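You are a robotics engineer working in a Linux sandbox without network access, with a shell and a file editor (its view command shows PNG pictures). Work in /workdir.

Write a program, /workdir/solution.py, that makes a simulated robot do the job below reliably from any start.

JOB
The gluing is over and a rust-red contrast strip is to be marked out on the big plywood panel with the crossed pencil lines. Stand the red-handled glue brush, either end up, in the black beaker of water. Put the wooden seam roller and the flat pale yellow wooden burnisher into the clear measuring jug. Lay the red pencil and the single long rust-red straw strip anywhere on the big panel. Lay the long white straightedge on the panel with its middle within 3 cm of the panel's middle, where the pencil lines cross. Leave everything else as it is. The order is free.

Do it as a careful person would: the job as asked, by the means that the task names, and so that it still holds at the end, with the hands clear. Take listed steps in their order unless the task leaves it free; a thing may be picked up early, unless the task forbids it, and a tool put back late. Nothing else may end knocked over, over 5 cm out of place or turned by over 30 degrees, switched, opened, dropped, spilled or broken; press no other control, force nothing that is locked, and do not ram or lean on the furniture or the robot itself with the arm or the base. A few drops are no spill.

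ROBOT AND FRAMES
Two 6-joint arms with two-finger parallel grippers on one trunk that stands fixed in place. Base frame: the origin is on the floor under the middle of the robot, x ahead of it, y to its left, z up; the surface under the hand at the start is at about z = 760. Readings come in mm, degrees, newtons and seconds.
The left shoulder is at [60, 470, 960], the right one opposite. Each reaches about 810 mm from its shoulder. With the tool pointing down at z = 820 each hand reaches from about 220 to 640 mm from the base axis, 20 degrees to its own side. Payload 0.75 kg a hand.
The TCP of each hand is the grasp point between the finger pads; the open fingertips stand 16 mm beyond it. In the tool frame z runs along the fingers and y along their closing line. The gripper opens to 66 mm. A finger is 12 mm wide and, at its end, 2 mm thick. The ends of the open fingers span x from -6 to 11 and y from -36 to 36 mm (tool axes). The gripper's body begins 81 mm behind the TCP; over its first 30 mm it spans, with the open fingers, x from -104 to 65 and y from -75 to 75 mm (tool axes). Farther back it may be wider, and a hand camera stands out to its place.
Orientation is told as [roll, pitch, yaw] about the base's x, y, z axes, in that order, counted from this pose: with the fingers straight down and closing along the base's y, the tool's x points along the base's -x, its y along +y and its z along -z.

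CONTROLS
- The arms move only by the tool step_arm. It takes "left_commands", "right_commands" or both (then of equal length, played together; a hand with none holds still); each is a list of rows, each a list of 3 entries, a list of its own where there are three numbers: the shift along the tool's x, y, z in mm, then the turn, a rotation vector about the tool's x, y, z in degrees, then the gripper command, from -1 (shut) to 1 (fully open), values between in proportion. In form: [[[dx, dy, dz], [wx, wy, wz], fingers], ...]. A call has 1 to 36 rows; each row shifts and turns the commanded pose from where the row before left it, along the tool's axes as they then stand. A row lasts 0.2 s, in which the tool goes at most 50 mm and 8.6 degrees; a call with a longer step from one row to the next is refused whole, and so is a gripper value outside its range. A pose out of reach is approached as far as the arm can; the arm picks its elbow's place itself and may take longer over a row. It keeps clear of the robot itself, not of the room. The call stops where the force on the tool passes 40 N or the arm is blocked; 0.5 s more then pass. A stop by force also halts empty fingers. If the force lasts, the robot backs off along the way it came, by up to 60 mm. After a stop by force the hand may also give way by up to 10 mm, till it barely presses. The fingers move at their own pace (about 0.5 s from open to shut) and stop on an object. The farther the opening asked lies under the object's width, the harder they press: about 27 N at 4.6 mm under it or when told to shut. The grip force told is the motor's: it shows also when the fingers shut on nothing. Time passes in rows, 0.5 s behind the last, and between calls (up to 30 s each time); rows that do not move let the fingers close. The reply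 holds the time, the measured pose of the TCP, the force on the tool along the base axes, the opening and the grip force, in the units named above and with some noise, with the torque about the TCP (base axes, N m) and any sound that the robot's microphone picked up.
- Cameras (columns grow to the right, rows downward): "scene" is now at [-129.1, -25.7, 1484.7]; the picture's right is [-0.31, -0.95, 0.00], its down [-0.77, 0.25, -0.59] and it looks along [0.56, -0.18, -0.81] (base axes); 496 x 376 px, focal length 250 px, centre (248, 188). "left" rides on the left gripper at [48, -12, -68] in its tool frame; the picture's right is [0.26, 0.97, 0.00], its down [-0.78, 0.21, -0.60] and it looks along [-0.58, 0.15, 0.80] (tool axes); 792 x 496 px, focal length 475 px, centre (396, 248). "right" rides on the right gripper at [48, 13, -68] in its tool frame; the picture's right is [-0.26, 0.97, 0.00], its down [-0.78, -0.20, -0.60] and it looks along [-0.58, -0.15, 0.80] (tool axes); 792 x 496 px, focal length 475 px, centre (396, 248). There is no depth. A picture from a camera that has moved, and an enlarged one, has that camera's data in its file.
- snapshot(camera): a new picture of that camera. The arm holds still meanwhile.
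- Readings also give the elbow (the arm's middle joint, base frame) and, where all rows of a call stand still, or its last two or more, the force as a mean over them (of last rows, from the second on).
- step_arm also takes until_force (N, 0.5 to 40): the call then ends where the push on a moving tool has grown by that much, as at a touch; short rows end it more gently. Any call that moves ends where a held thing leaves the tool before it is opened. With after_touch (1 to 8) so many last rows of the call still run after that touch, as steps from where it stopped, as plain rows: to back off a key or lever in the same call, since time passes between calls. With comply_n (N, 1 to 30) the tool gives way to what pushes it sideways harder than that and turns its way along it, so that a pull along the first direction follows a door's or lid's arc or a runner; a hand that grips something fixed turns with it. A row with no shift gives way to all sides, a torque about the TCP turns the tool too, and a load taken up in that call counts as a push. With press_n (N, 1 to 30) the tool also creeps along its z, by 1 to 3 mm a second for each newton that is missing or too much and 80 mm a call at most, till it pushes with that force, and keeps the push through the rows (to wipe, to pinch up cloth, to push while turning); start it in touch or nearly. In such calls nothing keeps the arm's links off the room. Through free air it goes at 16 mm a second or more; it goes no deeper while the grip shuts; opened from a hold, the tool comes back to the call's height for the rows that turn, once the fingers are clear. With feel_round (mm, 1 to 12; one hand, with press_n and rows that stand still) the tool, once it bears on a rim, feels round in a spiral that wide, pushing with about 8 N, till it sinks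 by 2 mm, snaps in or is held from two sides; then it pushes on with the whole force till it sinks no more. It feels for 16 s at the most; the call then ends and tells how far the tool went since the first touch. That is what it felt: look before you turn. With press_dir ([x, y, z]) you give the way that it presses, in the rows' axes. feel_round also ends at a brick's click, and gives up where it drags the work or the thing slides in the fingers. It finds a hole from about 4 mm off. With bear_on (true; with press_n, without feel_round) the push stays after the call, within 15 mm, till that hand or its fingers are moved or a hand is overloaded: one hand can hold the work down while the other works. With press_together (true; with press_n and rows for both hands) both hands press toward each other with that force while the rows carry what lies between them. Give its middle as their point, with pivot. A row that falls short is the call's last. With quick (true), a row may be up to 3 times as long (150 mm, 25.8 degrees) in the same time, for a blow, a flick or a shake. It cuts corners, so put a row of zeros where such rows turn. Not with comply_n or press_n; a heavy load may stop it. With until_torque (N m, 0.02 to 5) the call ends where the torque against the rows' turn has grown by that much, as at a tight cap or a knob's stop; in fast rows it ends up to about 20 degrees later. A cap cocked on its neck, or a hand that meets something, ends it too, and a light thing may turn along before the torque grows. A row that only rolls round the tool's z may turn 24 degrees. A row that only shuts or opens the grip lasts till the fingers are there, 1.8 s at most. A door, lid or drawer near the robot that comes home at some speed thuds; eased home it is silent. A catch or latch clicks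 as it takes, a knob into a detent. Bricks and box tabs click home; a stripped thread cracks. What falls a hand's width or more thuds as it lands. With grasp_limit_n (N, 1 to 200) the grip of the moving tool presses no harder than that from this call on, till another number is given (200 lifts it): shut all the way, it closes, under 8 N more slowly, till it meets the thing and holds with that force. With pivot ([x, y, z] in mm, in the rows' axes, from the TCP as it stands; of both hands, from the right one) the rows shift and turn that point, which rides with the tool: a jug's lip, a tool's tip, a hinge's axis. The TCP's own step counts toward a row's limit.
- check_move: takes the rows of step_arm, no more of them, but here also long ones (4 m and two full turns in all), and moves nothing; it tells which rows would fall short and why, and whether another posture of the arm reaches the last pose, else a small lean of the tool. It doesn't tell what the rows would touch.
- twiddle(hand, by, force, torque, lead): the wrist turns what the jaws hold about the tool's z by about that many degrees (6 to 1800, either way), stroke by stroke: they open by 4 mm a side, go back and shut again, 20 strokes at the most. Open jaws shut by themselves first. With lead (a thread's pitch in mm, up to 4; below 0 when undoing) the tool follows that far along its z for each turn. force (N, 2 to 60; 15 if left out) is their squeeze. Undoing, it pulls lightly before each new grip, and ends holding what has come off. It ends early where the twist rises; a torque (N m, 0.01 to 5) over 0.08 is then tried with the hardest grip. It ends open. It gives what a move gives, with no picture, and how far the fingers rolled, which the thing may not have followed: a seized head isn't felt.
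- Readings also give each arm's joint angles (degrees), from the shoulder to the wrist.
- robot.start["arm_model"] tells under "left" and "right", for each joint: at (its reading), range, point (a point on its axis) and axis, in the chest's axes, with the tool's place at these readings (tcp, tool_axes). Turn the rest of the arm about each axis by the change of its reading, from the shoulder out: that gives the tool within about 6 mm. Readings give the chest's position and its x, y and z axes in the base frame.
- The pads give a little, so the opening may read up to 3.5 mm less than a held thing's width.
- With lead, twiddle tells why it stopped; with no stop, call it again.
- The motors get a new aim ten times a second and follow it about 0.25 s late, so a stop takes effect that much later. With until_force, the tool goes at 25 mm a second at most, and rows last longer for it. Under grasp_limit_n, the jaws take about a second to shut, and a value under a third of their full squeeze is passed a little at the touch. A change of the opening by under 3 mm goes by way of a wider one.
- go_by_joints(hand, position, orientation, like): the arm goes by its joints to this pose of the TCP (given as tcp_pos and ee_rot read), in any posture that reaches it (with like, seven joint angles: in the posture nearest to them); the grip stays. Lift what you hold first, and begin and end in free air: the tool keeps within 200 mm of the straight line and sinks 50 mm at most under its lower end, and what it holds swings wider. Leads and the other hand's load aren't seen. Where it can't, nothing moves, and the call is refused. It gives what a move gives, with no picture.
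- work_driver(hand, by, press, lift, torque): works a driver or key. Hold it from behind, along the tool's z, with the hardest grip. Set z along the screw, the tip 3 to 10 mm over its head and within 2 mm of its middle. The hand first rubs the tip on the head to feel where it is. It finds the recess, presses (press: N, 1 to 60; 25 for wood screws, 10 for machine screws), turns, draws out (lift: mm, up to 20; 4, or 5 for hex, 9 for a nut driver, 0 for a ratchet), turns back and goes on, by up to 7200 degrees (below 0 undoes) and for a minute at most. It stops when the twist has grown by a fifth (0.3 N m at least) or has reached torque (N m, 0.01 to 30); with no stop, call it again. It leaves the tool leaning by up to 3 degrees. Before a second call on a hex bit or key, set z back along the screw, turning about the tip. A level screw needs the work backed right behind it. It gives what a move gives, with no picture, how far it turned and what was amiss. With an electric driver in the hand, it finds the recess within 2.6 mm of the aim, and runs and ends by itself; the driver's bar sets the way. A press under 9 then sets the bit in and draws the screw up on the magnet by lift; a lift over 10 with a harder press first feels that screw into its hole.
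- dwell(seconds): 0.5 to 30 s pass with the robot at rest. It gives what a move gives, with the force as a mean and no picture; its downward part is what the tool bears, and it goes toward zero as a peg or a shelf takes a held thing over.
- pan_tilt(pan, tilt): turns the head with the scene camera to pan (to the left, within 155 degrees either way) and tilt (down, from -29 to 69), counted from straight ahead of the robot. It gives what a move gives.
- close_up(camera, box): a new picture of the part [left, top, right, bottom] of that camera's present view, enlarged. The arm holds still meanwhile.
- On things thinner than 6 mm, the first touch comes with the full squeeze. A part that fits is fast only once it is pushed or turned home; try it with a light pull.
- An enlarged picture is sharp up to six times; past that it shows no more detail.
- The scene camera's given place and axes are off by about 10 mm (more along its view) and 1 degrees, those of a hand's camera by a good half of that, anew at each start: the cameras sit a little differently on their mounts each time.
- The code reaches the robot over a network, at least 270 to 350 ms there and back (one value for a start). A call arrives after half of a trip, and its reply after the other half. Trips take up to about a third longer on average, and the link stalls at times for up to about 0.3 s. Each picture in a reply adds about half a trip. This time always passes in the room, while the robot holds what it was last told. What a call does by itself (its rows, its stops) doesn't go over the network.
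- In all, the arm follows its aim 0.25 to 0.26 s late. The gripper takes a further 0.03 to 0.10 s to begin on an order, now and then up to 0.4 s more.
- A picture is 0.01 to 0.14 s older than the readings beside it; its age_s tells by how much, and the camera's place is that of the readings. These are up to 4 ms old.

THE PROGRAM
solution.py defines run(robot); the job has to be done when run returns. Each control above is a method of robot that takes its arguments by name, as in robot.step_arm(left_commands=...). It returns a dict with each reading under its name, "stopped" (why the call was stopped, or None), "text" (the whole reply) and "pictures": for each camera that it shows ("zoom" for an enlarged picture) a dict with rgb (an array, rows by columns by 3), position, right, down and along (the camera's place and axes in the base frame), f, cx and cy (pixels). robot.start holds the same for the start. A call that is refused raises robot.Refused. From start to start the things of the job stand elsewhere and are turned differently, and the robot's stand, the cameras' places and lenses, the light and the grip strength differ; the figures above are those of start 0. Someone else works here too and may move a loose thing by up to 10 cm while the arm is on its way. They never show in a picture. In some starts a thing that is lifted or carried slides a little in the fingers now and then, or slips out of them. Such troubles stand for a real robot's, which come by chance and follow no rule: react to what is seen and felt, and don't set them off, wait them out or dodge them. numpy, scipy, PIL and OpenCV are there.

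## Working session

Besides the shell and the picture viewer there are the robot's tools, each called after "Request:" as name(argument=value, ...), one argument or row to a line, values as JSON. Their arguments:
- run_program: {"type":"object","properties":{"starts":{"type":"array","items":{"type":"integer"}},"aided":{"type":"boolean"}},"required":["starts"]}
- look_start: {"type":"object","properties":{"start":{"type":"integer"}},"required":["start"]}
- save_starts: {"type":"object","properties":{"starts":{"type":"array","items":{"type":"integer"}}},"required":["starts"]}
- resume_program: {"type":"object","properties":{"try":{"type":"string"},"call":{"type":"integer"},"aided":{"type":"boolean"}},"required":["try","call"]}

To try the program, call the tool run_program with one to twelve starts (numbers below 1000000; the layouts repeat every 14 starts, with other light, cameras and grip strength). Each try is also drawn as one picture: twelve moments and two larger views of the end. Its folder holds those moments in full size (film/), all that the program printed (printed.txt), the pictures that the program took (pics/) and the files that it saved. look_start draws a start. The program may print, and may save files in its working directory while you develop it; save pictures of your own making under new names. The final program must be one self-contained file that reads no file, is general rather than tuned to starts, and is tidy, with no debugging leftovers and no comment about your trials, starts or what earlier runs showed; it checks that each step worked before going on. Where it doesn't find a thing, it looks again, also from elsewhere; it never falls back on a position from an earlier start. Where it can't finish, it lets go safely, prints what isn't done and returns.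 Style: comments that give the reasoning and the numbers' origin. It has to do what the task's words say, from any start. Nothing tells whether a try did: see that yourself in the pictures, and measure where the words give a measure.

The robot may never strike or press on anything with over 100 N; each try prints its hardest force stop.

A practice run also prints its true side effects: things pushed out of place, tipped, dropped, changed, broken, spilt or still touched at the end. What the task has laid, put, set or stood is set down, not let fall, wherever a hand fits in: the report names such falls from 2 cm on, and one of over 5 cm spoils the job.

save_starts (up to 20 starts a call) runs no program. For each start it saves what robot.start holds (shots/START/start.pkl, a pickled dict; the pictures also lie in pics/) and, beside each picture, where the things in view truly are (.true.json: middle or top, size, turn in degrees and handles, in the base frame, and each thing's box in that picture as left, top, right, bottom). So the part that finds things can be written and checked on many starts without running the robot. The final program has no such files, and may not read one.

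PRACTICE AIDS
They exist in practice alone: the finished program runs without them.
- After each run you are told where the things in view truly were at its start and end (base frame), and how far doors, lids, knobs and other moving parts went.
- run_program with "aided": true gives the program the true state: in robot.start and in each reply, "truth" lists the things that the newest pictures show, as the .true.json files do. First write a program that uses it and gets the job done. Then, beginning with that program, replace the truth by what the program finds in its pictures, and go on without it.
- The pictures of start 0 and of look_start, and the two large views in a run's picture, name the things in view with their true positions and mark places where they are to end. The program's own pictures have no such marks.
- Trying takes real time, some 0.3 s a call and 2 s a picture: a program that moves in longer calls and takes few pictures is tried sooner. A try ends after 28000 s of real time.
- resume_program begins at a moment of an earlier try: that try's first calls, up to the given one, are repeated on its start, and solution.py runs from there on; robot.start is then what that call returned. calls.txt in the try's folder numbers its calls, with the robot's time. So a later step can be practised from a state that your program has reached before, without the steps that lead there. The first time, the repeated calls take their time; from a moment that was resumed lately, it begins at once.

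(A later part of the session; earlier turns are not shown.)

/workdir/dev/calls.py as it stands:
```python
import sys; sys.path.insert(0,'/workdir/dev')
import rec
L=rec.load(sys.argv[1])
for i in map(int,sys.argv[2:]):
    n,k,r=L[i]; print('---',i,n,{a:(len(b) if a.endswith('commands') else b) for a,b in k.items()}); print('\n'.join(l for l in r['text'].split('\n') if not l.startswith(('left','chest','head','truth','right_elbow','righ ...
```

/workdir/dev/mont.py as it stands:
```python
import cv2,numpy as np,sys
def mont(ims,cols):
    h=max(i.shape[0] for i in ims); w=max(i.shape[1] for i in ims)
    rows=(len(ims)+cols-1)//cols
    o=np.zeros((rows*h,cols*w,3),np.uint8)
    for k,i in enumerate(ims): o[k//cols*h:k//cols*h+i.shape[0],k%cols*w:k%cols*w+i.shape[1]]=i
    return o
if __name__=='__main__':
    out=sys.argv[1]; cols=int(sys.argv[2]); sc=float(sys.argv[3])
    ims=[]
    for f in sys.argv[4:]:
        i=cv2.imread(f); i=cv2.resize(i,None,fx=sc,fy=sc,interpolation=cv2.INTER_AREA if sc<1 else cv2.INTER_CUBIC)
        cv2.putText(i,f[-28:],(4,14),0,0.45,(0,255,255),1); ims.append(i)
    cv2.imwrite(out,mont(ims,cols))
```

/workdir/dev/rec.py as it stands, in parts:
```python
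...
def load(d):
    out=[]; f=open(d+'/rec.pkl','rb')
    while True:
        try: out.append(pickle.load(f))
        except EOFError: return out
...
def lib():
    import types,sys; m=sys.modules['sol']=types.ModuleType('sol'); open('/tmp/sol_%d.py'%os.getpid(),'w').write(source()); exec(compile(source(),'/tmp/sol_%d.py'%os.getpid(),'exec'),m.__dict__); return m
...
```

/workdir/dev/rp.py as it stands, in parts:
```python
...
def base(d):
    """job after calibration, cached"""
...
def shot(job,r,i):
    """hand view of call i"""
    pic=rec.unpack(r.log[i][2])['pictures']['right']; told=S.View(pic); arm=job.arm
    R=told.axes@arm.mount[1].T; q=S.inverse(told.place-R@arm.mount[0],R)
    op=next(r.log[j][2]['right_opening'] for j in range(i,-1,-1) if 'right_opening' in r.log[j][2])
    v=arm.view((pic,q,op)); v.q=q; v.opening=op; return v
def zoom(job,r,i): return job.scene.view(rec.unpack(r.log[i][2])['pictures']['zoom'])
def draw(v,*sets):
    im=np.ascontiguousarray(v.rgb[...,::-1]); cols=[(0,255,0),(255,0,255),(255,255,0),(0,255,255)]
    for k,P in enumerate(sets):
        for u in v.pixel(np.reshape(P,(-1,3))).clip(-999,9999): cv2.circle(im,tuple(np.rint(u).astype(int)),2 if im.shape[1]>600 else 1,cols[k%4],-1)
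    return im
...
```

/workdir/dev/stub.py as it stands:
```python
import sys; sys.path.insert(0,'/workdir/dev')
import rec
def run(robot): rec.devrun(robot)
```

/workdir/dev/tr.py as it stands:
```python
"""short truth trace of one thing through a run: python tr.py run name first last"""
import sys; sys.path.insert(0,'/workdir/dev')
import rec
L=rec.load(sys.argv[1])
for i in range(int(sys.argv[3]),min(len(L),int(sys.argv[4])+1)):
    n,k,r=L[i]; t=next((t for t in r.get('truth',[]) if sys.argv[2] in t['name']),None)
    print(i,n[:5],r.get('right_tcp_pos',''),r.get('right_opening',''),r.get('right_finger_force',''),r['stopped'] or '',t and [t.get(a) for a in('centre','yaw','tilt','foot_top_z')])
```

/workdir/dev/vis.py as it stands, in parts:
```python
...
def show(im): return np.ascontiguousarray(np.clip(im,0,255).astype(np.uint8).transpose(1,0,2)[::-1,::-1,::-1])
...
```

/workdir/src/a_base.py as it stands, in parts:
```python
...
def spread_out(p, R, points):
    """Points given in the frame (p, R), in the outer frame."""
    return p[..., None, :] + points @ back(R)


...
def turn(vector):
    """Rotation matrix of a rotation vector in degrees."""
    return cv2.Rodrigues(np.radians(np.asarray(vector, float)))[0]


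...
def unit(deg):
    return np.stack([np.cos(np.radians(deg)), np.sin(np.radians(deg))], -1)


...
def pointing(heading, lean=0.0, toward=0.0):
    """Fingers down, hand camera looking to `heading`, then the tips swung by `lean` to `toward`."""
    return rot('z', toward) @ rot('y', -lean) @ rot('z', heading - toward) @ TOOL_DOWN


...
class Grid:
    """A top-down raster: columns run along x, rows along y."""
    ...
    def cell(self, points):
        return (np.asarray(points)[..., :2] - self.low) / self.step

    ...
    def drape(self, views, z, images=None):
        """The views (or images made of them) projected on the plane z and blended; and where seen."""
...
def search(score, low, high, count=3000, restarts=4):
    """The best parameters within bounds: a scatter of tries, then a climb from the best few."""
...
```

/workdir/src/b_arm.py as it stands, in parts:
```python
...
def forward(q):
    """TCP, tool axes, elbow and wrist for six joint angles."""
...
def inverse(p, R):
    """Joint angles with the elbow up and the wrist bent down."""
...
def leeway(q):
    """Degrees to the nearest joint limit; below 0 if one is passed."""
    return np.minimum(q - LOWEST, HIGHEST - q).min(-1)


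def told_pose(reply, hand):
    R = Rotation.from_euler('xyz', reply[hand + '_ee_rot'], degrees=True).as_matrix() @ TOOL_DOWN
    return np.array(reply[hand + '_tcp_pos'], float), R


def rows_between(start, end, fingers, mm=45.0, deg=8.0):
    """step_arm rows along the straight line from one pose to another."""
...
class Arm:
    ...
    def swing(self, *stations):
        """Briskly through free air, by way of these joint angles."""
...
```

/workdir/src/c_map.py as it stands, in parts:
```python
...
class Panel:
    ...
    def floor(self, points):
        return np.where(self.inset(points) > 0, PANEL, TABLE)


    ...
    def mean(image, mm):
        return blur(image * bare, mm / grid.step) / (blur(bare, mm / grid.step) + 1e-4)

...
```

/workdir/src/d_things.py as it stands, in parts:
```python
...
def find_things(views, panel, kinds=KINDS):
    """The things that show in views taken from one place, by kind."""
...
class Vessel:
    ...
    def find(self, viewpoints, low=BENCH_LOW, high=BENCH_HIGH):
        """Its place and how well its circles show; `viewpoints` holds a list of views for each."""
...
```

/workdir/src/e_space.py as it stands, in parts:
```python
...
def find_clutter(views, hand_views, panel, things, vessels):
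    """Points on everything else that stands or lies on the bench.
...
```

```bash
cd /workdir; head -14 runs/010_start46/notes.txt; echo; cat runs/010_start49/notes.txt; python dev/tr.py runs/010_start46 burn 42 50
```

```text
40 plan burnishe 10.9 [46 37 -1.0 -0.56 13.0 53 10.0 6.1 1.3 1.6]
45 seen burnishe 0.90 [0.18 0.54 0.00] 0.56
46 miss 14 [-1.8 -1.5 25]
47 miss 6 [-1.5 -3.3 31]
48 miss 0 [1.2 -2.5 39]
50 grip 0.00 25
51 lifted 0.00
51 SETBACK the fingers did not close on the burnisher
59 plan burnishe 10.9 [46 37 -1.0 -0.56 13.0 53 10.0 6.1 1.3 1.6]
64 seen burnishe 0.89 [0.15 0.23 0.00] 0.42
65 miss 14 [-8.0 -12.0 30]
66 miss 6 [0.18 -2.2 37]
67 miss 0 [-0.59 -4.1 40]
69 grip 0.10 25

39 plan burnishe 10.2 [-61 17.0 -0.37 0.53 15.3 7.7 10.1 -2.0 12.9 2.4]
43 seen burnishe 0.88 [2.1 0.30 -0.13] 0.65
44 miss 14 [-2.9 -2.2 -2.0]
45 miss 6 [-0.62 -0.13 -0.42]
46 miss 0 [0.21 1.1 0.69]
48 grip 21 22
49 lifted 21
53 miss 151 [1.0 1.6 -20]
56 miss 90 [0.38 -1.1 -4.9]
57 miss 45 [-0.86 0.83 4.2]
58 miss 12 [-0.63 0.16 -0.71]
59 miss 0 [-0.73 0.04 -0.18]
68 contents 1771
75 plan roller -5.8 [-7.2 4.6 -0.03 -1.0 11.2 131 -43 -18.9 33 0.03]
75 plan brush 10.0 [-61 0.01 -0.43 0.77 17.9 59 37 -8.7 -5.3 0.00]
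79 seen brush 0.88 [3.5 0.54 0.00] -0.52
80 miss 14 [-1.2 1.1 -0.41]
81 miss 6 [0.42 -1.1 -0.29]
82 miss 0 [0.32 -1.3 0.62]
84 grip 9.4 9.3
85 lifted 9.4
90 miss 96 [-0.43 -0.53 -5.8]
93 miss 58 [-1.2 -0.25 -0.87]
94 miss 29 [0.99 -0.35 0.47]
95 miss 12 [-0.01 -0.31 0.29]
96 miss 0 [0.42 1.5 2.5]
105 contents 101
112 plan roller -5.8 [-1.6 -4.9 -0.18 -1.0 10.1 136 -38 -18.5 33 1.7]
112 plan straight 0.00 [0.08 -21 0.84 -6.4 -0.07 0.30 0.31]
112 plan pencil 2.3 [-1.1 -9.0 -0.04 0.00 -29 -99 28]
112 plan straw -2.9 [-8.9 0.03 0.98 0.00 -7.4 -68 21]
42 step_ [383.8, -193.2, 862.5] 37.0 0.0  [[366.0, -110.0, 764.0], -148.0, 0, [760.0, 769.0]]
43 step_ [312.6, -142.0, 814.5] 37.0 0.1  [[366.0, -110.0, 764.0], -148.0, 0, [760.0, 769.0]]
44 step_ [312.0, -142.3, 812.4] 37.0 0.0  [[366.0, -110.0, 764.0], -148.0, 0, [760.0, 769.0]]
45 snaps     [[366.0, -110.0, 764.0], -148.0, 0, [760.0, 769.0]]
46 step_ [311.7, -142.6, 812.1] 37.0 0.0  [[366.0, -110.0, 764.0], -148.0, 0, [760.0, 769.0]]
47 step_ [312.1, -144.3, 810.2] 37.0 0.1  [[366.0, -110.0, 764.0], -148.0, 0, [760.0, 769.0]]
48 step_ [314.7, -143.5, 811.4] 37.0 0.1  [[366.0, -110.0, 764.0], -148.0, 0, [760.0, 769.0]]
49 snaps     [[366.0, -110.0, 764.0], -148.0, 0, [760.0, 769.0]]
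50 step_ [314.0, -145.4, 809.8] 0.0 25.8  [[366.0, -110.0, 764.0], -148.0, 0, [760.0, 769.0]]
```

```bash
cd /workdir; python dev/calls.py runs/010_start46 43 46 48; python dev/calls.py runs/010_start49 53; python - <<'E'
import sys; sys.path.insert(0,'/workdir/dev')
import rec
L=rec.load('runs/010_start46'); print(L[48][2]['right_joint angles'],L[48][2]['right_elbow'], L[48][2].keys())
print(L[0][2]['arm_model']['right'])
E
python dev/mont.py view/a.png 2 1.6 runs/010_start46/film/{03,04}*.png
```

```text
--- 43 step_arm {'right_commands': 7}
time: 90.4
right_tcp_pos: [312.6, -142.0, 814.5]
right_ee_rot: [3.8, 36.2, -141.3]
right_ft_force: [1.2, 2.5, 4.3]
right_mean force: [1.94, 2.91, 3.85]
right_wrist_torque: [-0.1, -0.21, -0.24]
right_opening: 37.0
right_finger_force: 0.1
right joints allow a turn about the tool's z of: [0.0, -100.0]
--- 46 step_arm {'right_commands': 5}
time: 93.0
right_tcp_pos: [311.7, -142.6, 812.1]
right_ee_rot: [3.9, 36.0, -141.1]
right_ft_force: [-0.2, 1.1, 4.3]
right_wrist_torque: [-0.11, -0.2, -0.22]
right_opening: 37.0
right_finger_force: 0.0
right hand out of reach, approached as far as the arm can: row 1 (row 1: the arm would meet the robot's body; short by 11.0 mm and 1.0 degrees)
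right joints allow a turn about the tool's z of: [0.0, -110.0]
--- 48 step_arm {'right_commands': 6}
time: 96.2
right_tcp_pos: [314.7, -143.5, 811.4]
right_ee_rot: [4.7, 36.5, -140.9]
right_ft_force: [-1.3, -0.6, 3.4]
right_wrist_torque: [-0.09, -0.3, -0.14]
right_opening: 37.0
right_finger_force: 0.1
right hand out of reach, approached as far as the arm can: row 4 (row 4: the arm would meet the robot's body; short by 5.0 mm and 0.0 degrees)
right joints allow a turn about the tool's z of: [0.0, -110.0]
--- 53 step_arm {'right_commands': 3}
time: 100.5
right_tcp_pos: [398.0, 95.8, 1030.1]
right_ee_rot: [-1.8, 54.6, -164.9]
right_ft_force: [6.3, 19.0, 0.4]
right_mean force: [6.87, 20.9, 1.04]
right_wrist_torque: [-0.12, 0.21, -0.15]
right_opening: 21.1
right_finger_force: 22.6
right joints allow a turn about the tool's z of: [280.0, -60.0]
[60.0, 17.8, 0.0, 130.7, -95.7, 16.9, -66.6] [132.5, -340.8, 1227.1] dict_keys(['stopped', 'text', 'time', 'left_tcp_pos', 'left_ee_rot', 'left_ft_force', 'left_wrist_torque', 'left_opening', 'left_finger_force', 'left_joint angles', 'left_elbow', 'right_tcp_pos', 'right_ee_rot', 'right_ft_force', 'right_wrist_torque', 'right_opening', 'right_finger_force', 'right_joint angles', 'right_elbow', 'right hand out of reach, approached as far as the arm can', "right joints allow a turn about the tool's z of", 'chest position', 'chest axes', 'head pan, tilt', 'truth', 'pictures'])
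{'at': [37.01, -8.01, 0.0, 88.41, -0.05, 100.11, 36.85], 'range': [[-175.0, 175.0], [-104.0, 70.0], [0.0, 0.0], [2.0, 178.0], [-175.0, 175.0], [-105.0, 126.0], [-175.0, 175.0]], 'point': [[60.0, -470.0, -48.0], [60.0, -470.0, 0.0], [60.0, -470.0, 0.0], [73.7, -459.7, 305.4], [231.2, -341.0, 338.7], [309.9, -281.6, 355.4], [309.2, -282.2, 250.7]], 'axis': [[0.0, 0.0, 1.0], [-0.602, 0.7985, 0.0], [0.0, 0.0, 0.0], [-0.602, 0.7985, 0.0], [0.7873, 0.5936, 0.1668], [-0.6019, 0.7986, -0.0008], [-0.0066, -0.006, -1.0]], 'slides': [False, False, False, False, False, False, False], 'tcp': [308.7, -282.8, 155.7], 'tool_axes': [[-1.0, -0.0019, 0.0058], [-0.002, 1.0, -0.006], [-0.0058, -0.006, -1.0]]}
```

View /workdir/view/a.png

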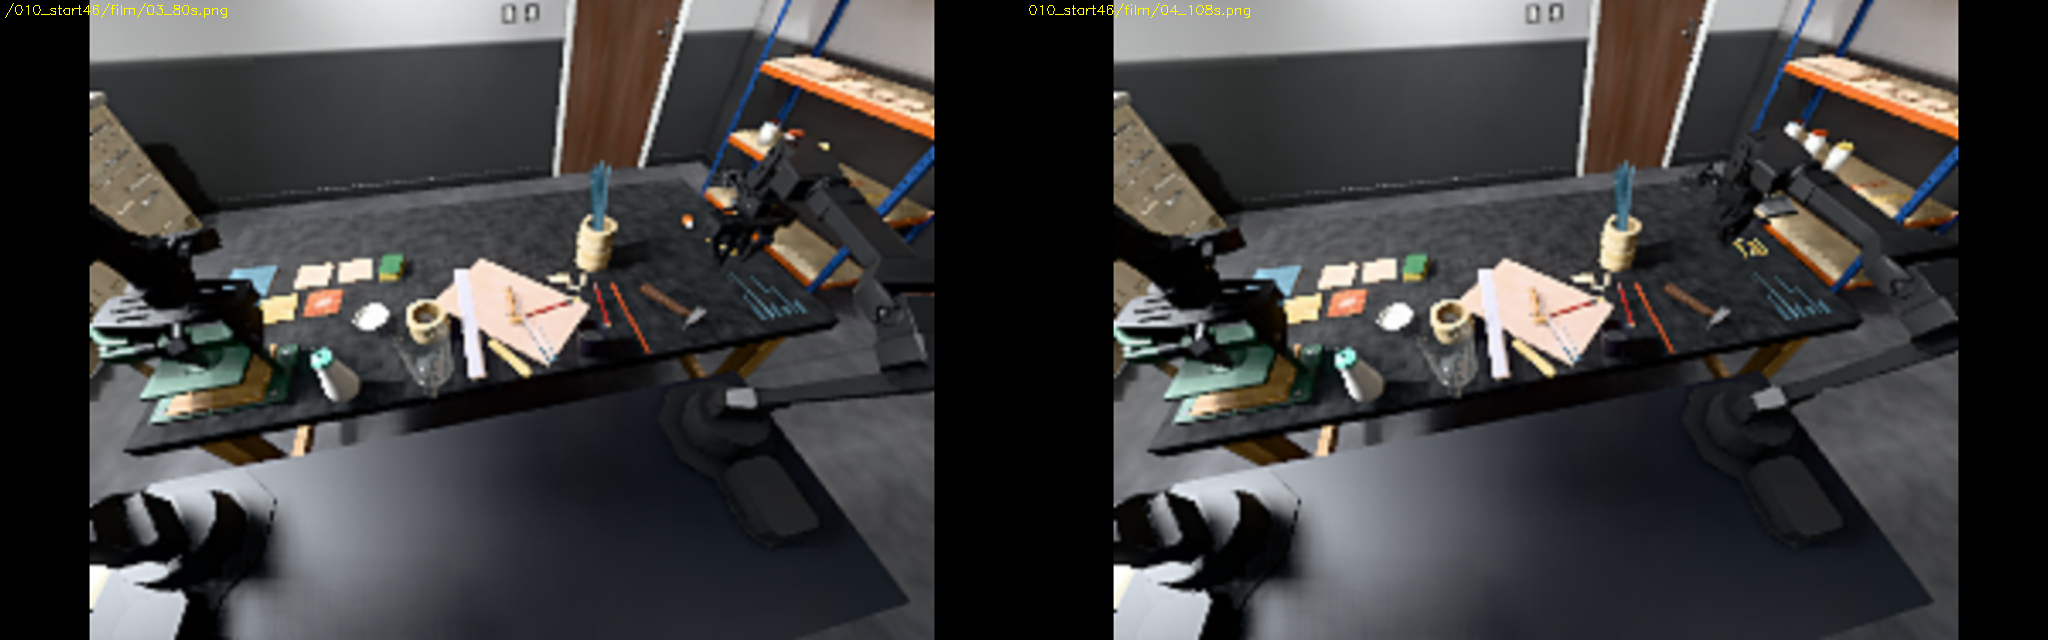

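```bash
cd /workdir; cat > solution.py <<'E'
import sys; sys.path.insert(0,'/workdir/dev')
import rec,numpy as np,pickle
S=rec.lib()
def run(robot):
    arm=S.Arm(robot); arm.swing(S.inverse(np.array([380.,-250,1050]),S.pointing(0)))
    rng=np.random.default_rng(0); out=[]
    p0,R0=S.forward(arm.command)[:2]
    while len(out)<150:
        p=np.array([rng.uniform(230,380),rng.uniform(-560,100),900.]); R=S.pointing(rng.uniform(-180,180),rng.uniform(10,70),rng.uniform(-80,80))
        qs=S.inverse(p-np.linspace(0,130,8)[:,None]*S.UP,np.array([R]*8))
        if S.leeway(qs).min()<0 or S.forward(qs[-1])[3][0]>260: continue
        p[2]=930
        path=[S.forward(q)[:2] for q in np.linspace(arm.command,S.inverse(p,R),4)]
        rows=sum([S.rows_between(a,b,1.0,mm=999,deg=999) for a,b in zip(path,path[1:])],[])
        rows+=[[(R.T@[0,0,-5.]).tolist(),[0,0,0],1.0]]*33
        try: t=robot.check_move(right_commands=rows)['text']
        except robot.Refused as e: t='REF '+str(e)
        out.append((p,R,t))
    pickle.dump(out,open('probe.pkl','wb'))
    for o in out[:3]: print(o[2][:400])
E
cat > dev/q5.py <<'E'
from rp import *
from scipy.spatial.transform import Rotation as Rot
def series(d):
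    L=rec.load(d); cmd=None; out=[]; 
    for i,(n,k,r) in enumerate(L):
        if n=='go_by_joints': cmd=(np.array(k['position']),Rot.from_euler('xyz',k['orientation'],degrees=True).as_matrix()@S.TOOL_DOWN); hist=[S.inverse(*cmd)]
        if n=='step_arm' and 'right_commands' in k and cmd is not None:
            qs=[]
            for sh,w,f in k['right_commands']:
                cmd=(cmd[0]+cmd[1]@sh,cmd[1]@S.turn(w)); qs.append(S.inverse(*cmd))
            out.append((i,np.array(qs),S.inverse(*S.told_pose(r,'right'))))
            if r['stopped'] or any('out of reach' in a for a in r): out.pop(); cmd=None
    return out
if __name__=='__main__':
    for i,qs,q in series('runs/010_start49')[11:48]:
        print(i,len(qs),q.round(),np.array2string(qs[-1]-q,precision=2))
E
python dev/q5.py
```

```text
31 10 [ 10. -15. 118.   0.  77.  70.] [ 0.16 -1.21 -0.19 -0.26 -0.13  0.57]
33 16 [-16. -20. 107.   3.  94. -16.] [-0.02 -1.09 -0.84 -0.03  0.22 -0.44]
40 2 [-16. -20. 107.   3.  95. -16.] [ 0.08 -0.93 -0.4  -0.01 -0.08 -0.05]
41 20 [ 39.  31.  92.  18.  58. -95.] [ 0.32  0.03 -1.31  0.03  0.39  0.08]
42 3 [ 39.  33.  92.  18.  57. -95.] [ 0.27 -0.31 -0.84  0.03  0.26  0.04]
44 4 [ 39.  34.  93.  19.  55. -96.] [ 0.17 -0.33 -0.15  0.29  0.05 -0.45]
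45 3 [ 39.  35.  93.  19.  54. -96.] [ 0.04 -0.4  -0.57  0.46 -0.11 -0.46]
46 3 [ 39.  36.  93.  19.  53. -97.] [-0.1  -0.4  -0.15  0.51 -0.16 -0.44]
48 2 [ 39.  36.  93.  20.  52. -97.] [-0.05 -0.36 -0.24  0.19  0.23 -0.09]
49 6 [ 39.  31.  92.  18.  59. -95.] [-0.04 -2.51 -0.92 -0.05  0.55  0.16]
52 25 [  71.   43.   43.  -47.   63. -115.] [-0.02 -0.89  0.41 -0.63 -0.47  0.76]
53 3 [  71.   43.   46.  -48.   62. -113.] [ 0.03 -2.94 -0.04 -0.51 -0.16  0.4 ]
56 6 [  71.   42.   56.  -54.   55. -102.] [ 0.13 -2.92 -0.27 -0.55 -0.27  0.09]
57 6 [ 71.  44.  60. -58.  51. -95.] [ 0.1  -0.3  -0.41 -0.59  0.01  0.1 ]
58 6 [ 71.  47.  62. -62.  50. -90.] [-0.04 -0.41 -0.4  -0.36 -0.15 -0.19]
59 3 [ 71.  48.  63. -63.  49. -88.] [-0.18 -0.37 -0.55 -0.2  -0.14 -0.35]
62 2 [ 71.  48.  63. -63.  49. -88.] [-0.17 -0.37 -0.64 -0.14 -0.05 -0.29]
63 7 [ 73.  43.  70. -64.  50. -85.] [ 0.3  -2.78 -0.52  0.18  0.73 -0.26]
64 8 [ 73.  39.  64. -58.  55. -96.] [ 0.02 -2.75 -0.72 -0.12 -0.18 -0.09]
65 26 [59. 44. 25.  2. 94. -3.] [-0.2  -2.03 -1.78  0.22  0.68 -0.  ]
67 20 [-15. -20. 108.   2.  94. -16.] [-0.29 -0.85 -0.67  0.08  0.25 -0.28]
69 3 [-16. -20. 108.   3.  94. -16.] [-0.02  0.49 -1.4  -0.03  0.43 -0.12]
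76 2 [-16. -20. 107.   2.  94. -16.] [ 0.05  0.3  -1.05  0.04  0.39 -0.15]
77 26 [   6.   40.   78.    2.   65. -156.] [ 0.2  -0.47 -0.6   0.04 -0.44 -0.25]
78 3 [   6.   41.   79.    2.   63. -156.] [ 0.07 -0.35 -0.24  0.08  0.15 -0.12]
80 4 [   6.   42.   79.    2.   61. -156.] [-0.13 -0.42 -0.07  0.13 -0.19 -0.02]
81 3 [   6.   43.   79.    2.   59. -156.] [-0.02 -0.43 -0.12 -0.01 -0.    0.19]
82 3 [   6.   43.   79.    2.   59. -156.] [ 0.22 -0.28 -0.26 -0.12  0.17  0.44]
84 2 [   6.   43.   79.    2.   59. -156.] [ 0.17 -0.32 -0.2   0.09  0.08  0.28]
85 6 [   6.   39.   78.    2.   65. -156.] [ 0.17 -2.6  -0.87  0.29  0.31 -0.01]
88 36 [ -5.   6. 113.  72.  94.  64.] [-0.32 -1.96  0.08  0.52  0.72  0.49]
89 5 [ -5.  10. 118.  73.  92.  61.] [-0.2  -0.15 -0.08  0.24 -0.02  0.04]
90 3 [ -6.  11. 119.  73.  92.  60.] [-0.11 -0.28  0.11  0.42 -0.12 -0.05]
93 5 [ -6.  15. 121.  74.  89.  53.] [ 0.   -0.22 -0.27  0.43 -0.03  0.28]
94 5 [ -5.  20. 121.  74.  88.  49.] [ 0.11 -0.08 -0.24  0.35  0.15 -0.06]
95 4 [ -5.  22. 122.  74.  87.  46.] [ 0.21 -0.01 -0.31  0.3   0.16  0.15]
96 4 [ -5.  24. 122.  75.  87.  44.] [ 0.07  0.14 -0.39 -0.21 -0.11 -0.26]
```

Request:
run_program(
  starts=[44],
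  aided=true,
)

```text
start 44: the program ran to its end; ended at 54 s after 152 calls; force stops 0; side effects: none; picture: runs/011_start44/film.png
truly, at the start (base frame, mm): red glue brush middle [523.0, -297.0, 773.0], turned 0.0 degrees; black mixing beaker middle [400.0, -370.0, 803.0], turned 90.0 degrees; wooden seam roller middle [591.0, -194.0, 782.0], turned 90.0 degrees; measuring jug middle [405.0, 40.0, 832.0], turned -180.0 degrees; boxwood burnisher middle [433.0, -238.0, 774.0], turned 180.0 degrees; pencil middle [498.0, -513.0, 764.0], turned -177.0 degrees; pencilled plywood panel middle [599.0, -201.0, 765.0], turned 135.0 degrees; rust stock straw middle [500.0, -530.0, 760.0], its own corners [[640.0, -528.0, 760.0], [360.0, -522.0, 760.0], [360.0, -531.0, 760.0], [640.0, -537.0, 760.0]], 100% lying open; white straightedge middle [482.0, -147.0, 773.0], turned 90.0 degrees; press hand wheel middle [491.0, 535.0, 1016.0], turned to 0.0 degrees (shut 0.0, open 2088.0); press platen middle [485.0, 535.0, 858.0], slid to 0.0 (shut 0.0, open 58.0); mint nozzle cap middle [400.0, 250.0, 919.0], turned 90.0 degrees; white glue bottle middle [400.0, 250.0, 833.0], turned 90.0 degrees; trimmed straw wedge middle [454.0, -267.0, 769.0], its own corners [[528.0, -257.0, 769.0], [379.0, -272.0, 769.0], [380.0, -280.0, 769.0], [528.0, -258.0, 769.0]], 100% lying open; seam roller wheel middle [525.0, -200.0, 784.0], turned to -2.9 degrees (shut 0.0, open 360.0); veneer slip middle [640.0, -410.0, 760.0], turned 145.0 degrees
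truly, at the end (base frame, mm): red glue brush middle [523.0, -297.0, 773.0], turned 0.0 degrees; black mixing beaker middle [400.0, -370.0, 803.0], turned 90.0 degrees; wooden seam roller middle [591.0, -194.0, 782.0], turned 90.0 degrees; measuring jug middle [405.0, 40.0, 832.0], turned -180.0 degrees; boxwood burnisher middle [433.0, -238.0, 774.0], turned 180.0 degrees; pencil middle [498.0, -513.0, 764.0], turned -177.0 degrees; pencilled plywood panel middle [599.0, -201.0, 765.0], turned 135.0 degrees; rust stock straw middle [500.0, -530.0, 760.0], its own corners [[640.0, -528.0, 760.0], [360.0, -522.0, 760.0], [360.0, -531.0, 760.0], [640.0, -537.0, 760.0]], 100% lying open; white straightedge middle [482.0, -147.0, 773.0], turned 90.0 degrees; press hand wheel middle [491.0, 535.0, 1016.0], turned to 0.0 degrees (shut 0.0, open 2088.0); press platen middle [485.0, 535.0, 858.0], slid to 0.0 (shut 0.0, open 58.0); mint nozzle cap middle [400.0, 250.0, 919.0], turned 90.0 degrees; trimmed straw wedge middle [454.0, -267.0, 769.0], its own corners [[528.0, -257.0, 769.0], [379.0, -272.0, 769.0], [380.0, -280.0, 769.0], [528.0, -258.0, 769.0]], 100% lying open; seam roller wheel middle [525.0, -200.0, 784.0], turned to -2.9 degrees (shut 0.0, open 360.0); white glue bottle middle [400.0, 250.0, 833.0], turned 90.0 degrees; masking tape roll middle [556.0, 40.0, 814.0], turned -70.0 degrees
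truly, parts that move: press hand wheel turns from 0 (shut) to 2088 (open) degrees: 0 at the start, 0 to 0 on the way, 0 at the end; press platen slides from 0 (shut) to 58 (open) mm: 0 at the start, 0 to 0 on the way, 0 at the end; seam roller wheel turns from 0 (shut) to 360 (open) degrees: -2.9 at the start, -2.9 to -2.9 on the way, -2.9 at the end
right hand would fall short: row 30, 31, 32, 33, 34, 35, 36 (row 30: the arm would meet the robot's body; short by 5.0 mm and 0.0 degrees; no clear posture reaches the last pose from here; it does with the tool turned by [-6.0, 29.0, -6.0] degrees about the base axes)
right hand would fall short: row 20, 21, 22, 23, 24, 25, 26, 27, 28, 29, 30, 31, 32, 33, 34, 35, 36 (row 20: the arm would meet the robot's body; short by 6.0 mm and 0.0 degrees; no clear posture reaches the last pose from here)
every row is in reach
```

```bash
cd /workdir; cp dev/stub.py solution.py; cat > dev/q6.py <<'E'
from rp import *
import re
P=pickle.load(open('runs/011_start44/probe.pkl','rb'))
D=[]
for p,R,t in P:
    m=re.search(r'\(row (\d+): ([^;]*);',t)
    if m and 'body' not in m.group(2): continue
    k=int(m.group(1)) if m else 99
    if k<=4 : continue
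    if m: D.append((p-[0,0,5*(k-3)],R,1))
    D.append((p-[0,0,5*(min(k,37)-4)],R,0))
print(len(P),len(D),sum(d[2] for d in D))
p=np.array([d[0] for d in D]);R=np.array([d[1] for d in D]);y=np.array([d[2] for d in D])
q=S.inverse(p,R); _,_,el,wr=S.forward(q)
def edge(P,X,Z):
    dx,dz=P[...,0]-X,P[...,2]-Z
    return np.hypot(np.maximum(dx,0),np.maximum(dz,0))+np.minimum(np.maximum(dx,dz),0)
g=np.array([[ (b[0]+(b[1]-b[0])*np.array(i)/2) for i in np.ndindex(3,3,3)] for b in S.HAND_BOXES])
best=[]
for X in range(100,230,4):
  for Z in range(820,930,4):
    hb=edge(S.spread_out(p,R,g.reshape(-1,3)),X,Z).min(-1)
    for r in (20,30,40,50):
        d=np.minimum(hb,edge(wr,X,Z)-r)
        best.append((d[y==1].max()-np.percentile(d[y==0],10),d[y==1].std(),X,Z,r,d[y==1].mean()))
for b in sorted(best)[:5]: print(np.round(b,1))
_,_,X,Z,r,_=sorted(best)[0]
hb=edge(S.spread_out(p,R,g.reshape(-1,3)),X,Z).reshape(len(p),4,-1).min(-1)
for i in np.nonzero(y)[0][:40]: print(p[i].round(),hb[i].round(),edge(wr[i],X,Z).round(),wr[i].round())
E
python dev/q6.py; cat > dev/q7.py <<'E'
from q5 import *
import glob
np.set_printoptions(precision=2)
def feats(q):
    p,R,el,wr=S.forward(q); out=S.unit(q[...,0]); hand=p-90*R[...,2]
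    h=lambda a,b:((a-b)[...,:2]*out).sum(-1)/300
    return h(el,S.SHOULDER),h(wr,el),h(hand,wr)
for d in sys.argv[1:]:
    rows=[]; prev=None
    for i,qs,q in series(d):
        if prev is not None: rows.append((q,qs[-1]-q,q-prev,qs[-1]-qs[max(0,len(qs)-6)]))
        prev=q
    q,e,dq,dc=map(np.array,zip(*rows)); a,b,c=feats(q); print(d,len(q))
    for j in range(6):
        ok=(abs(dq[:,j])>1)&(np.sign(dq[:,j])==np.sign(dc[:,j])); s=np.sign(dq[:,j]); one=s*0+1
        tau={1:a+0.55*b+0.35*c,2:b+0.6*c}.get(j)
        A=np.c_[s,one] if tau is None else np.c_[s,one,s*tau,tau]
        x=np.linalg.lstsq(A[ok],e[ok,j],rcond=None)[0]; r=(A@x-e[:,j])[ok]; print(' ',j,ok.sum(),x,'res %.2f max %.2f'%(r.std(),abs(r).max()))
E
python dev/q7.py runs/010_start49 runs/008_start44 runs/010_start46
```

```text
150 236 86
[ 40.8  15.5 188.  924.   20.  -50.5]
[ 40.8  15.5 164.  900.   20.  -26.5]
[ 40.8  15.5 168.  904.   20.  -30.5]
[ 40.8  15.5 172.  908.   20.  -34.5]
[ 40.8  15.5 176.  912.   20.  -38.5]
[256.  10. 795.] [-27. -49.  25. -20.] 48.0 [165.  30. 972.]
[288.  98. 845.] [ -5.  39. -65.  -7.] 47.0 [145.  35. 971.]
[ 277. -239.  890.] [-38.  17. -67. -25.] 47.0 [ 108. -169.  971.]
[ 253. -263.  775.] [-30.  28.  -7.   2.] 52.0 [ 227. -186.  958.]
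[ 291. -429.  875.] [-13.  66. -27.   2.] 93.0 [ 171. -354. 1017.]
[ 294. -151.  890.] [-13.  35. -69. -15.] 44.0 [ 111. -130.  968.]
[ 302. -407.  800.] [-23.   9. -17. -68.] -30.0 [ 158. -296.  883.]
[ 282. -276.  830.] [ -8.  46. -58.  -5.] 51.0 [ 174. -190.  975.]
[292. -20. 815.] [-24. -29. -25. -69.] -33.0 [119.  46. 891.]
[ 231. -319.  850.] [-60.   6. -62. -32.] 57.0 [ 109. -230.  981.]
[ 255. -299.  820.] [-57.  -1. -75. -43.] 41.0 [ 120. -329.  965.]
[320.  75. 810.] [ 16.  95. -35.   7.] 51.0 [221.  -6. 963.]
[ 257. -304.  795.] [-15.  56. -75. -26.] 3.0 [ 191. -157.  914.]
[ 325. -232.  775.] [  3.  76. -37. -26.] 2.0 [ 190. -157.  902.]
[257.  76. 820.] [-45.  10. -16. -17.] 52.0 [177. -21. 976.]
[ 287. -345.  865.] [-17.  30. -66. -16.] 50.0 [ 120. -338.  974.]
[293.  19. 850.] [-13.  61. -51.   3.] 48.0 [184. -95. 972.]
[ 318. -479.  850.] [ 34.  93. -26.  12.] 62.0 [ 222. -601.  976.]
[ 354. -209.  790.] [ 27.  53.  17. -53.] -6.0 [ 182. -133.  859.]
[ 256. -301.  825.] [-54. -19. -15. -25.] 62.0 [ 141. -330.  986.]
[249. -81. 785.] [-40.  25.  13.   0.] 52.0 [ 210. -143.  971.]
[ 279. -444.  795.] [-34. -15.  11.  -3.] 41.0 [ 186. -396.  965.]
[232. -89. 855.] [-68. -43. -10. -27.] 63.0 [  89. -135.  987.]
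[ 241. -397.  785.] [-21. -34.  52.  -4.] 42.0 [ 219. -506.  951.]
[277. -87. 805.] [-22.  47. -48.   2.] 55.0 [201. -20. 977.]
[ 233. -177.  865.] [-61.  12. -22. -35.] 14.0 [148. -12. 938.]
[257. -66. 810.] [-48.  26. -71. -32.] 49.0 [145. -33. 973.]
[ 292. -155.  800.] [-26.   7.  -2. -26.] 17.0 [ 179. -240.  941.]
[ 302. -439.  850.] [ 53. 110. -27.  23.] 66.0 [ 252. -612.  938.]
[270.   9. 845.] [-58.  -7. -19. -30.] 48.0 [118. -20. 972.]
[ 241. -207.  845.] [-44.  46.  -8. -15.] 29.0 [201. -42. 950.]
[231. -84. 850.] [-71. -59.  -2. -34.] 56.0 [  99. -160.  980.]
[ 255. -105.  865.] [-59. -23. -15. -39.] 26.0 [ 116. -222.  950.]
[ 234. -120.  845.] [-59.   5. -39. -29.] 63.0 [ 139. -224.  987.]
[ 280. -398.  785.] [-24.   9.  21.  -1.] 28.0 [ 210. -294.  941.]
[243. -73. 865.] [-78. -26. -77. -49.] 30.0 [ 64. -79. 954.]
[271. -61. 855.] [-52. -39.  -3. -43.] 3.0 [ 88. -24. 927.]
[260.  53. 835.] [-61.   3. -49. -34.] 56.0 [127.  16. 980.]
[ 274. -167.  845.] [-50. -32. -11. -33.] 38.0 [ 118. -208.  962.]
[292.  30. 825.] [-31.  26. -49.  -4.] 50.0 [166.  75. 974.]
runs/010_start49 53
  0 20 [0.15 0.05] res 0.15 max 0.35
  1 32 [ 0.46 -0.05  0.55 -1.14] res 0.20 max 0.54
  2 29 [ 0.61 -0.4  -0.3  -0.12] res 0.27 max 0.84
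  3 22 [ 0.21 -0.05] res 0.23 max 0.44
  4 31 [0.21 0.14] res 0.23 max 0.53
  5 32 [0.21 0.04] res 0.29 max 0.65
runs/008_start44 20
  0 12 [ 0.15 -0.01] res 0.08 max 0.14
  1 14 [ 0.78 -0.39  0.34 -0.89] res 0.14 max 0.25
  2 13 [ 4.73  1.49 -4.29 -1.82] res 0.15 max 0.29
  3 13 [ 0.17 -0.09] res 0.30 max 0.63
  4 15 [ 0.26 -0.05] res 0.25 max 0.44
  5 15 [0.14 0.1 ] res 0.22 max 0.51
runs/010_start46 15
  0 13 [ 0.19 -0.01] res 0.12 max 0.24
  1 13 [ 0.21  0.34  1.37 -2.03] res 0.25 max 0.50
  2 14 [-6.44  6.41  6.88 -6.45] res 0.26 max 0.51
  3 10 [ 0.29 -0.11] res 0.29 max 0.73
  4 14 [ 0.13 -0.17] res 0.17 max 0.39
  5 14 [0.09 0.14] res 0.29 max 0.63
```

```bash
cd /workdir; cat >> dev/q6.py <<'E'
print('-----')
idx=np.array(list(np.ndindex(3,3,3)))/2
def dist(x,per=False):
    X,Z=x[:2]; B=S.HAND_BOXES+x[2:26].reshape(4,2,3)
    g=(B[:,None,0]+(B[:,1]-B[:,0])[:,None]*idx).reshape(-1,3)
    hb=edge(S.spread_out(p,R,g),X,Z).reshape(len(p),4,-1).min(-1)
    fa=np.min([edge(wr+(el-wr)*k,X,Z) for k in (0,.15,.3)],0)-38-x[26]
    a=np.c_[hb,fa]
    return a if per else a.min(1)
from scipy.optimize import least_squares
def res(x):
    d=dist(x); return np.r_[np.where(y==1,np.maximum(d,0),np.minimum(d,0)),x[2:]*0.1]
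out=[]
for X,Z in ((150,870),(130,900),(170,850),(120,860)):
    s=least_squares(res,np.r_[X,Z,np.zeros(25)],loss='soft_l1',f_scale=2); out.append((s.cost,s.x))
c,x=min(out,key=lambda o:o[0]); print([round(o[0]) for o in out],x[:2],x[26]); print((S.HAND_BOXES+x[2:26].reshape(4,2,3)).round().reshape(4,6)); r=res(x)[:len(y)]; print(np.sort(r)[[0,1,2,-3,-2,-1]], np.bincount(dist(x,True)[y==1].argmin(1)))
for X in (140,150,160,170):
  for Z in (860,870,880,890):
    d=dist(np.r_[X,Z,np.zeros(25)]); print(X,Z,'hit max %.0f'%d[y==1].max(),'hit med %.0f'%np.median(d[y==1]),end=' | ')
  print()
E
python dev/q6.py | sed -n '/-----/,$p'
```

```text
-----
[1123, 627, 612, 1091] [180.1 837.9] -32.892313677957745
[[ -19.  -68. -105.   20.   65.  -38.]
 [  22.    3.  -85.   50.   36.  -28.]
 [ -98.  -28. -122.  -26.   33.  -99.]
 [ -11.  -20. -211.   23.   25. -140.]]
[-9.8 -7.6 -7.5 38.3 45.5 50.3] [33 11 36  6]
140 860 hit max 42 hit med 0 | 140 870 hit max 34 hit med -2 | 140 880 hit max 26 hit med -5 | 140 890 hit max 24 hit med -8 | 
150 860 hit max 39 hit med -5 | 150 870 hit max 29 hit med -10 | 150 880 hit max 20 hit med -12 | 150 890 hit max 14 hit med -15 | 
160 860 hit max 37 hit med -10 | 160 870 hit max 27 hit med -15 | 160 880 hit max 19 hit med -20 | 160 890 hit max 9 hit med -22 | 
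170 860 hit max 29 hit med -15 | 170 870 hit max 23 hit med -20 | 170 880 hit max 17 hit med -25 | 170 890 hit max 9 hit med -30 | 
```

```bash
cd /workdir; cat >> dev/q6.py <<'E'
print('=====')
x0=np.r_[155,880,np.zeros(25)]; a=dist(x0,True); d=a.min(1)
for i in sorted(np.nonzero(y)[0],key=lambda i:-d[i])[:12]: print(p[i].round(),a[i].round(),wr[i].round(),(p[i]+R[i]@[-100,0,-130]).round(),q[i].round())
print()
for i in sorted(np.nonzero(y==0)[0],key=lambda i:d[i])[:8]: print(p[i].round(),a[i].round(),wr[i].round(),(p[i]+R[i]@[-100,0,-130]).round())
E
python dev/q6.py | sed -n '/=====/,$p'
```

```text
=====
[ 235. -416.  830.] [ 19.  32.  76.  61. 119.] [ 223. -472. 1022.] [ 248. -359.  983.] [  -1.  -13.  158.   29.   36. -102.]
[ 318. -456.  905.] [ 85. 148.  18.  86. 108.] [ 173. -386. 1024.] [ 157. -424.  910.] [ 36. -19. 162. -85.  45. -73.]
[ 291. -429.  875.] [ 27. 120.  17.  56. 100.] [ 171. -354. 1017.] [ 139. -441.  937.] [  46.  -13.  159.  -68.   48. -112.]
[ 273. -414.  895.] [ 84. 140.  16.  85. 101.] [ 231. -581.  997.] [ 157. -528.  915.] [-33.  -0. 151.  59.  72.  86.]
[ 318. -479.  850.] [ 67. 128.  14.  66.  79.] [ 222. -601.  976.] [ 170. -511.  912.] [-39.   6. 151.  72.  55. 104.]
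[ 302. -439.  850.] [ 86. 143.  10.  69.  75.] [ 252. -612.  938.] [ 173. -528.  898.] [-36.  19. 145.  63.  71. 101.]
[ 280. -398.  785.] [ 9. 44. 54. 44. 45.] [ 210. -294.  941.] [ 259. -245.  841.] [ 49.  17. 146. -57.  45.  20.]
[ 238. -413.  830.] [  7.  95.  34.  52. 110.] [ 205. -357. 1019.] [ 130. -426.  953.] [  38.   -9.  154.  -29.   41. -149.]
[ 292. -155.  800.] [ 7. 40. 52. 13. 28.] [ 179. -240.  941.] [ 233. -132.  951.] [  63.   19.  141. -140.   28.  129.]
[ 298. -142.  815.] [ 86. 142.   6.  70.  70.] [ 252. -301.  928.] [ 172. -236.  862.] [ 41.  22. 141. 139.  42.  84.]
[ 269. -496.  775.] [ 6. 96. 13. 43. 61.] [ 219. -565.  956.] [ 200. -624.  851.] [-31.  10. 156.  65.  28.  22.]
[ 283. -438.  790.] [ 60. 133.   6.  69.  88.] [ 249. -345.  964.] [ 165. -407.  900.] [  33.   11.  147.  -49.   40. -120.]

[ 239. -191.  820.] [ -1.  60. -43.   9.  64.] [ 126. -164.  982.] [  83. -189.  871.]
[ 255. -299.  825.] [-24.  39. -42.  -4.  52.] [ 120. -329.  970.] [ 102. -261.  870.]
[ 232. -106.  765.] [ 22.  82. -39.  24.  52.] [201. -63. 958.] [113. -73. 873.]
[243. -73. 870.] [-34.  23. -38.   0.  41.] [ 64. -79. 959.] [ 97.   1. 873.]
[257. -66. 815.] [-15.  68. -38.   2.  60.] [145. -33. 978.] [ 111. -100.  882.]
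[292. -20. 820.] [  9.   4.   8. -33. -22.] [119.  46. 896.] [227. 103. 907.]
[287.  53. 825.] [  7.   3.   8. -33. -22.] [117. -26. 896.] [228. -77. 906.]
[232. -14. 810.] [ -9. -32.  52.  -2.  53.] [119. -47. 971.] [241. -43. 971.]
```

```bash
cd /workdir; cat > dev/q8.py <<'E'
from rp import *
job,r=base('runs/010_start49'); ims=[]
views=[zoom(job,r,i) for i in range(107,113)]
things=S.find_things(views,job.panel,[k for k in S.KINDS if k not in(S.BRUSH,S.BURNISHER)])
for V in (S.JUG,S.BEAKER): V.xy=V.find([views])[0]
cl=S.find_clutter(views,job.hand_views,job.panel,things.values(),(S.JUG,S.BEAKER))
g=S.Grid((260,-720),(860,200),1.15); m=g.drape(views,S.PANEL)[0]*.6
for p in cl[np.argsort(cl[:,2])]:
    h=p[2]-job.panel.floor(p); col=(0,255,255) if h<4 else cv2.applyColorMap(np.uint8([[min(255,60+h*1.3)]]),cv2.COLORMAP_JET)[0,0][::-1].tolist()
    cv2.circle(m,tuple(g.cell(p).astype(int)),2,col,-1)
ims.append(show(m))
for i in (54,60,66,91,103): ims.append(draw(shot(job,r,i)))
z=[draw(zoom(job,r,i)) for i in (55,61,68,92,98,105)]
cv2.imwrite('view/a.png',cv2.resize(np.vstack([cv2.resize(mont(ims,3),(1980,870)),mont([cv2.resize(a,(330,250)) for a in z],6)]),None,fx=.9,fy=.9,interpolation=cv2.INTER_AREA))
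E
python dev/q8.py
```

```text
(no output)
```

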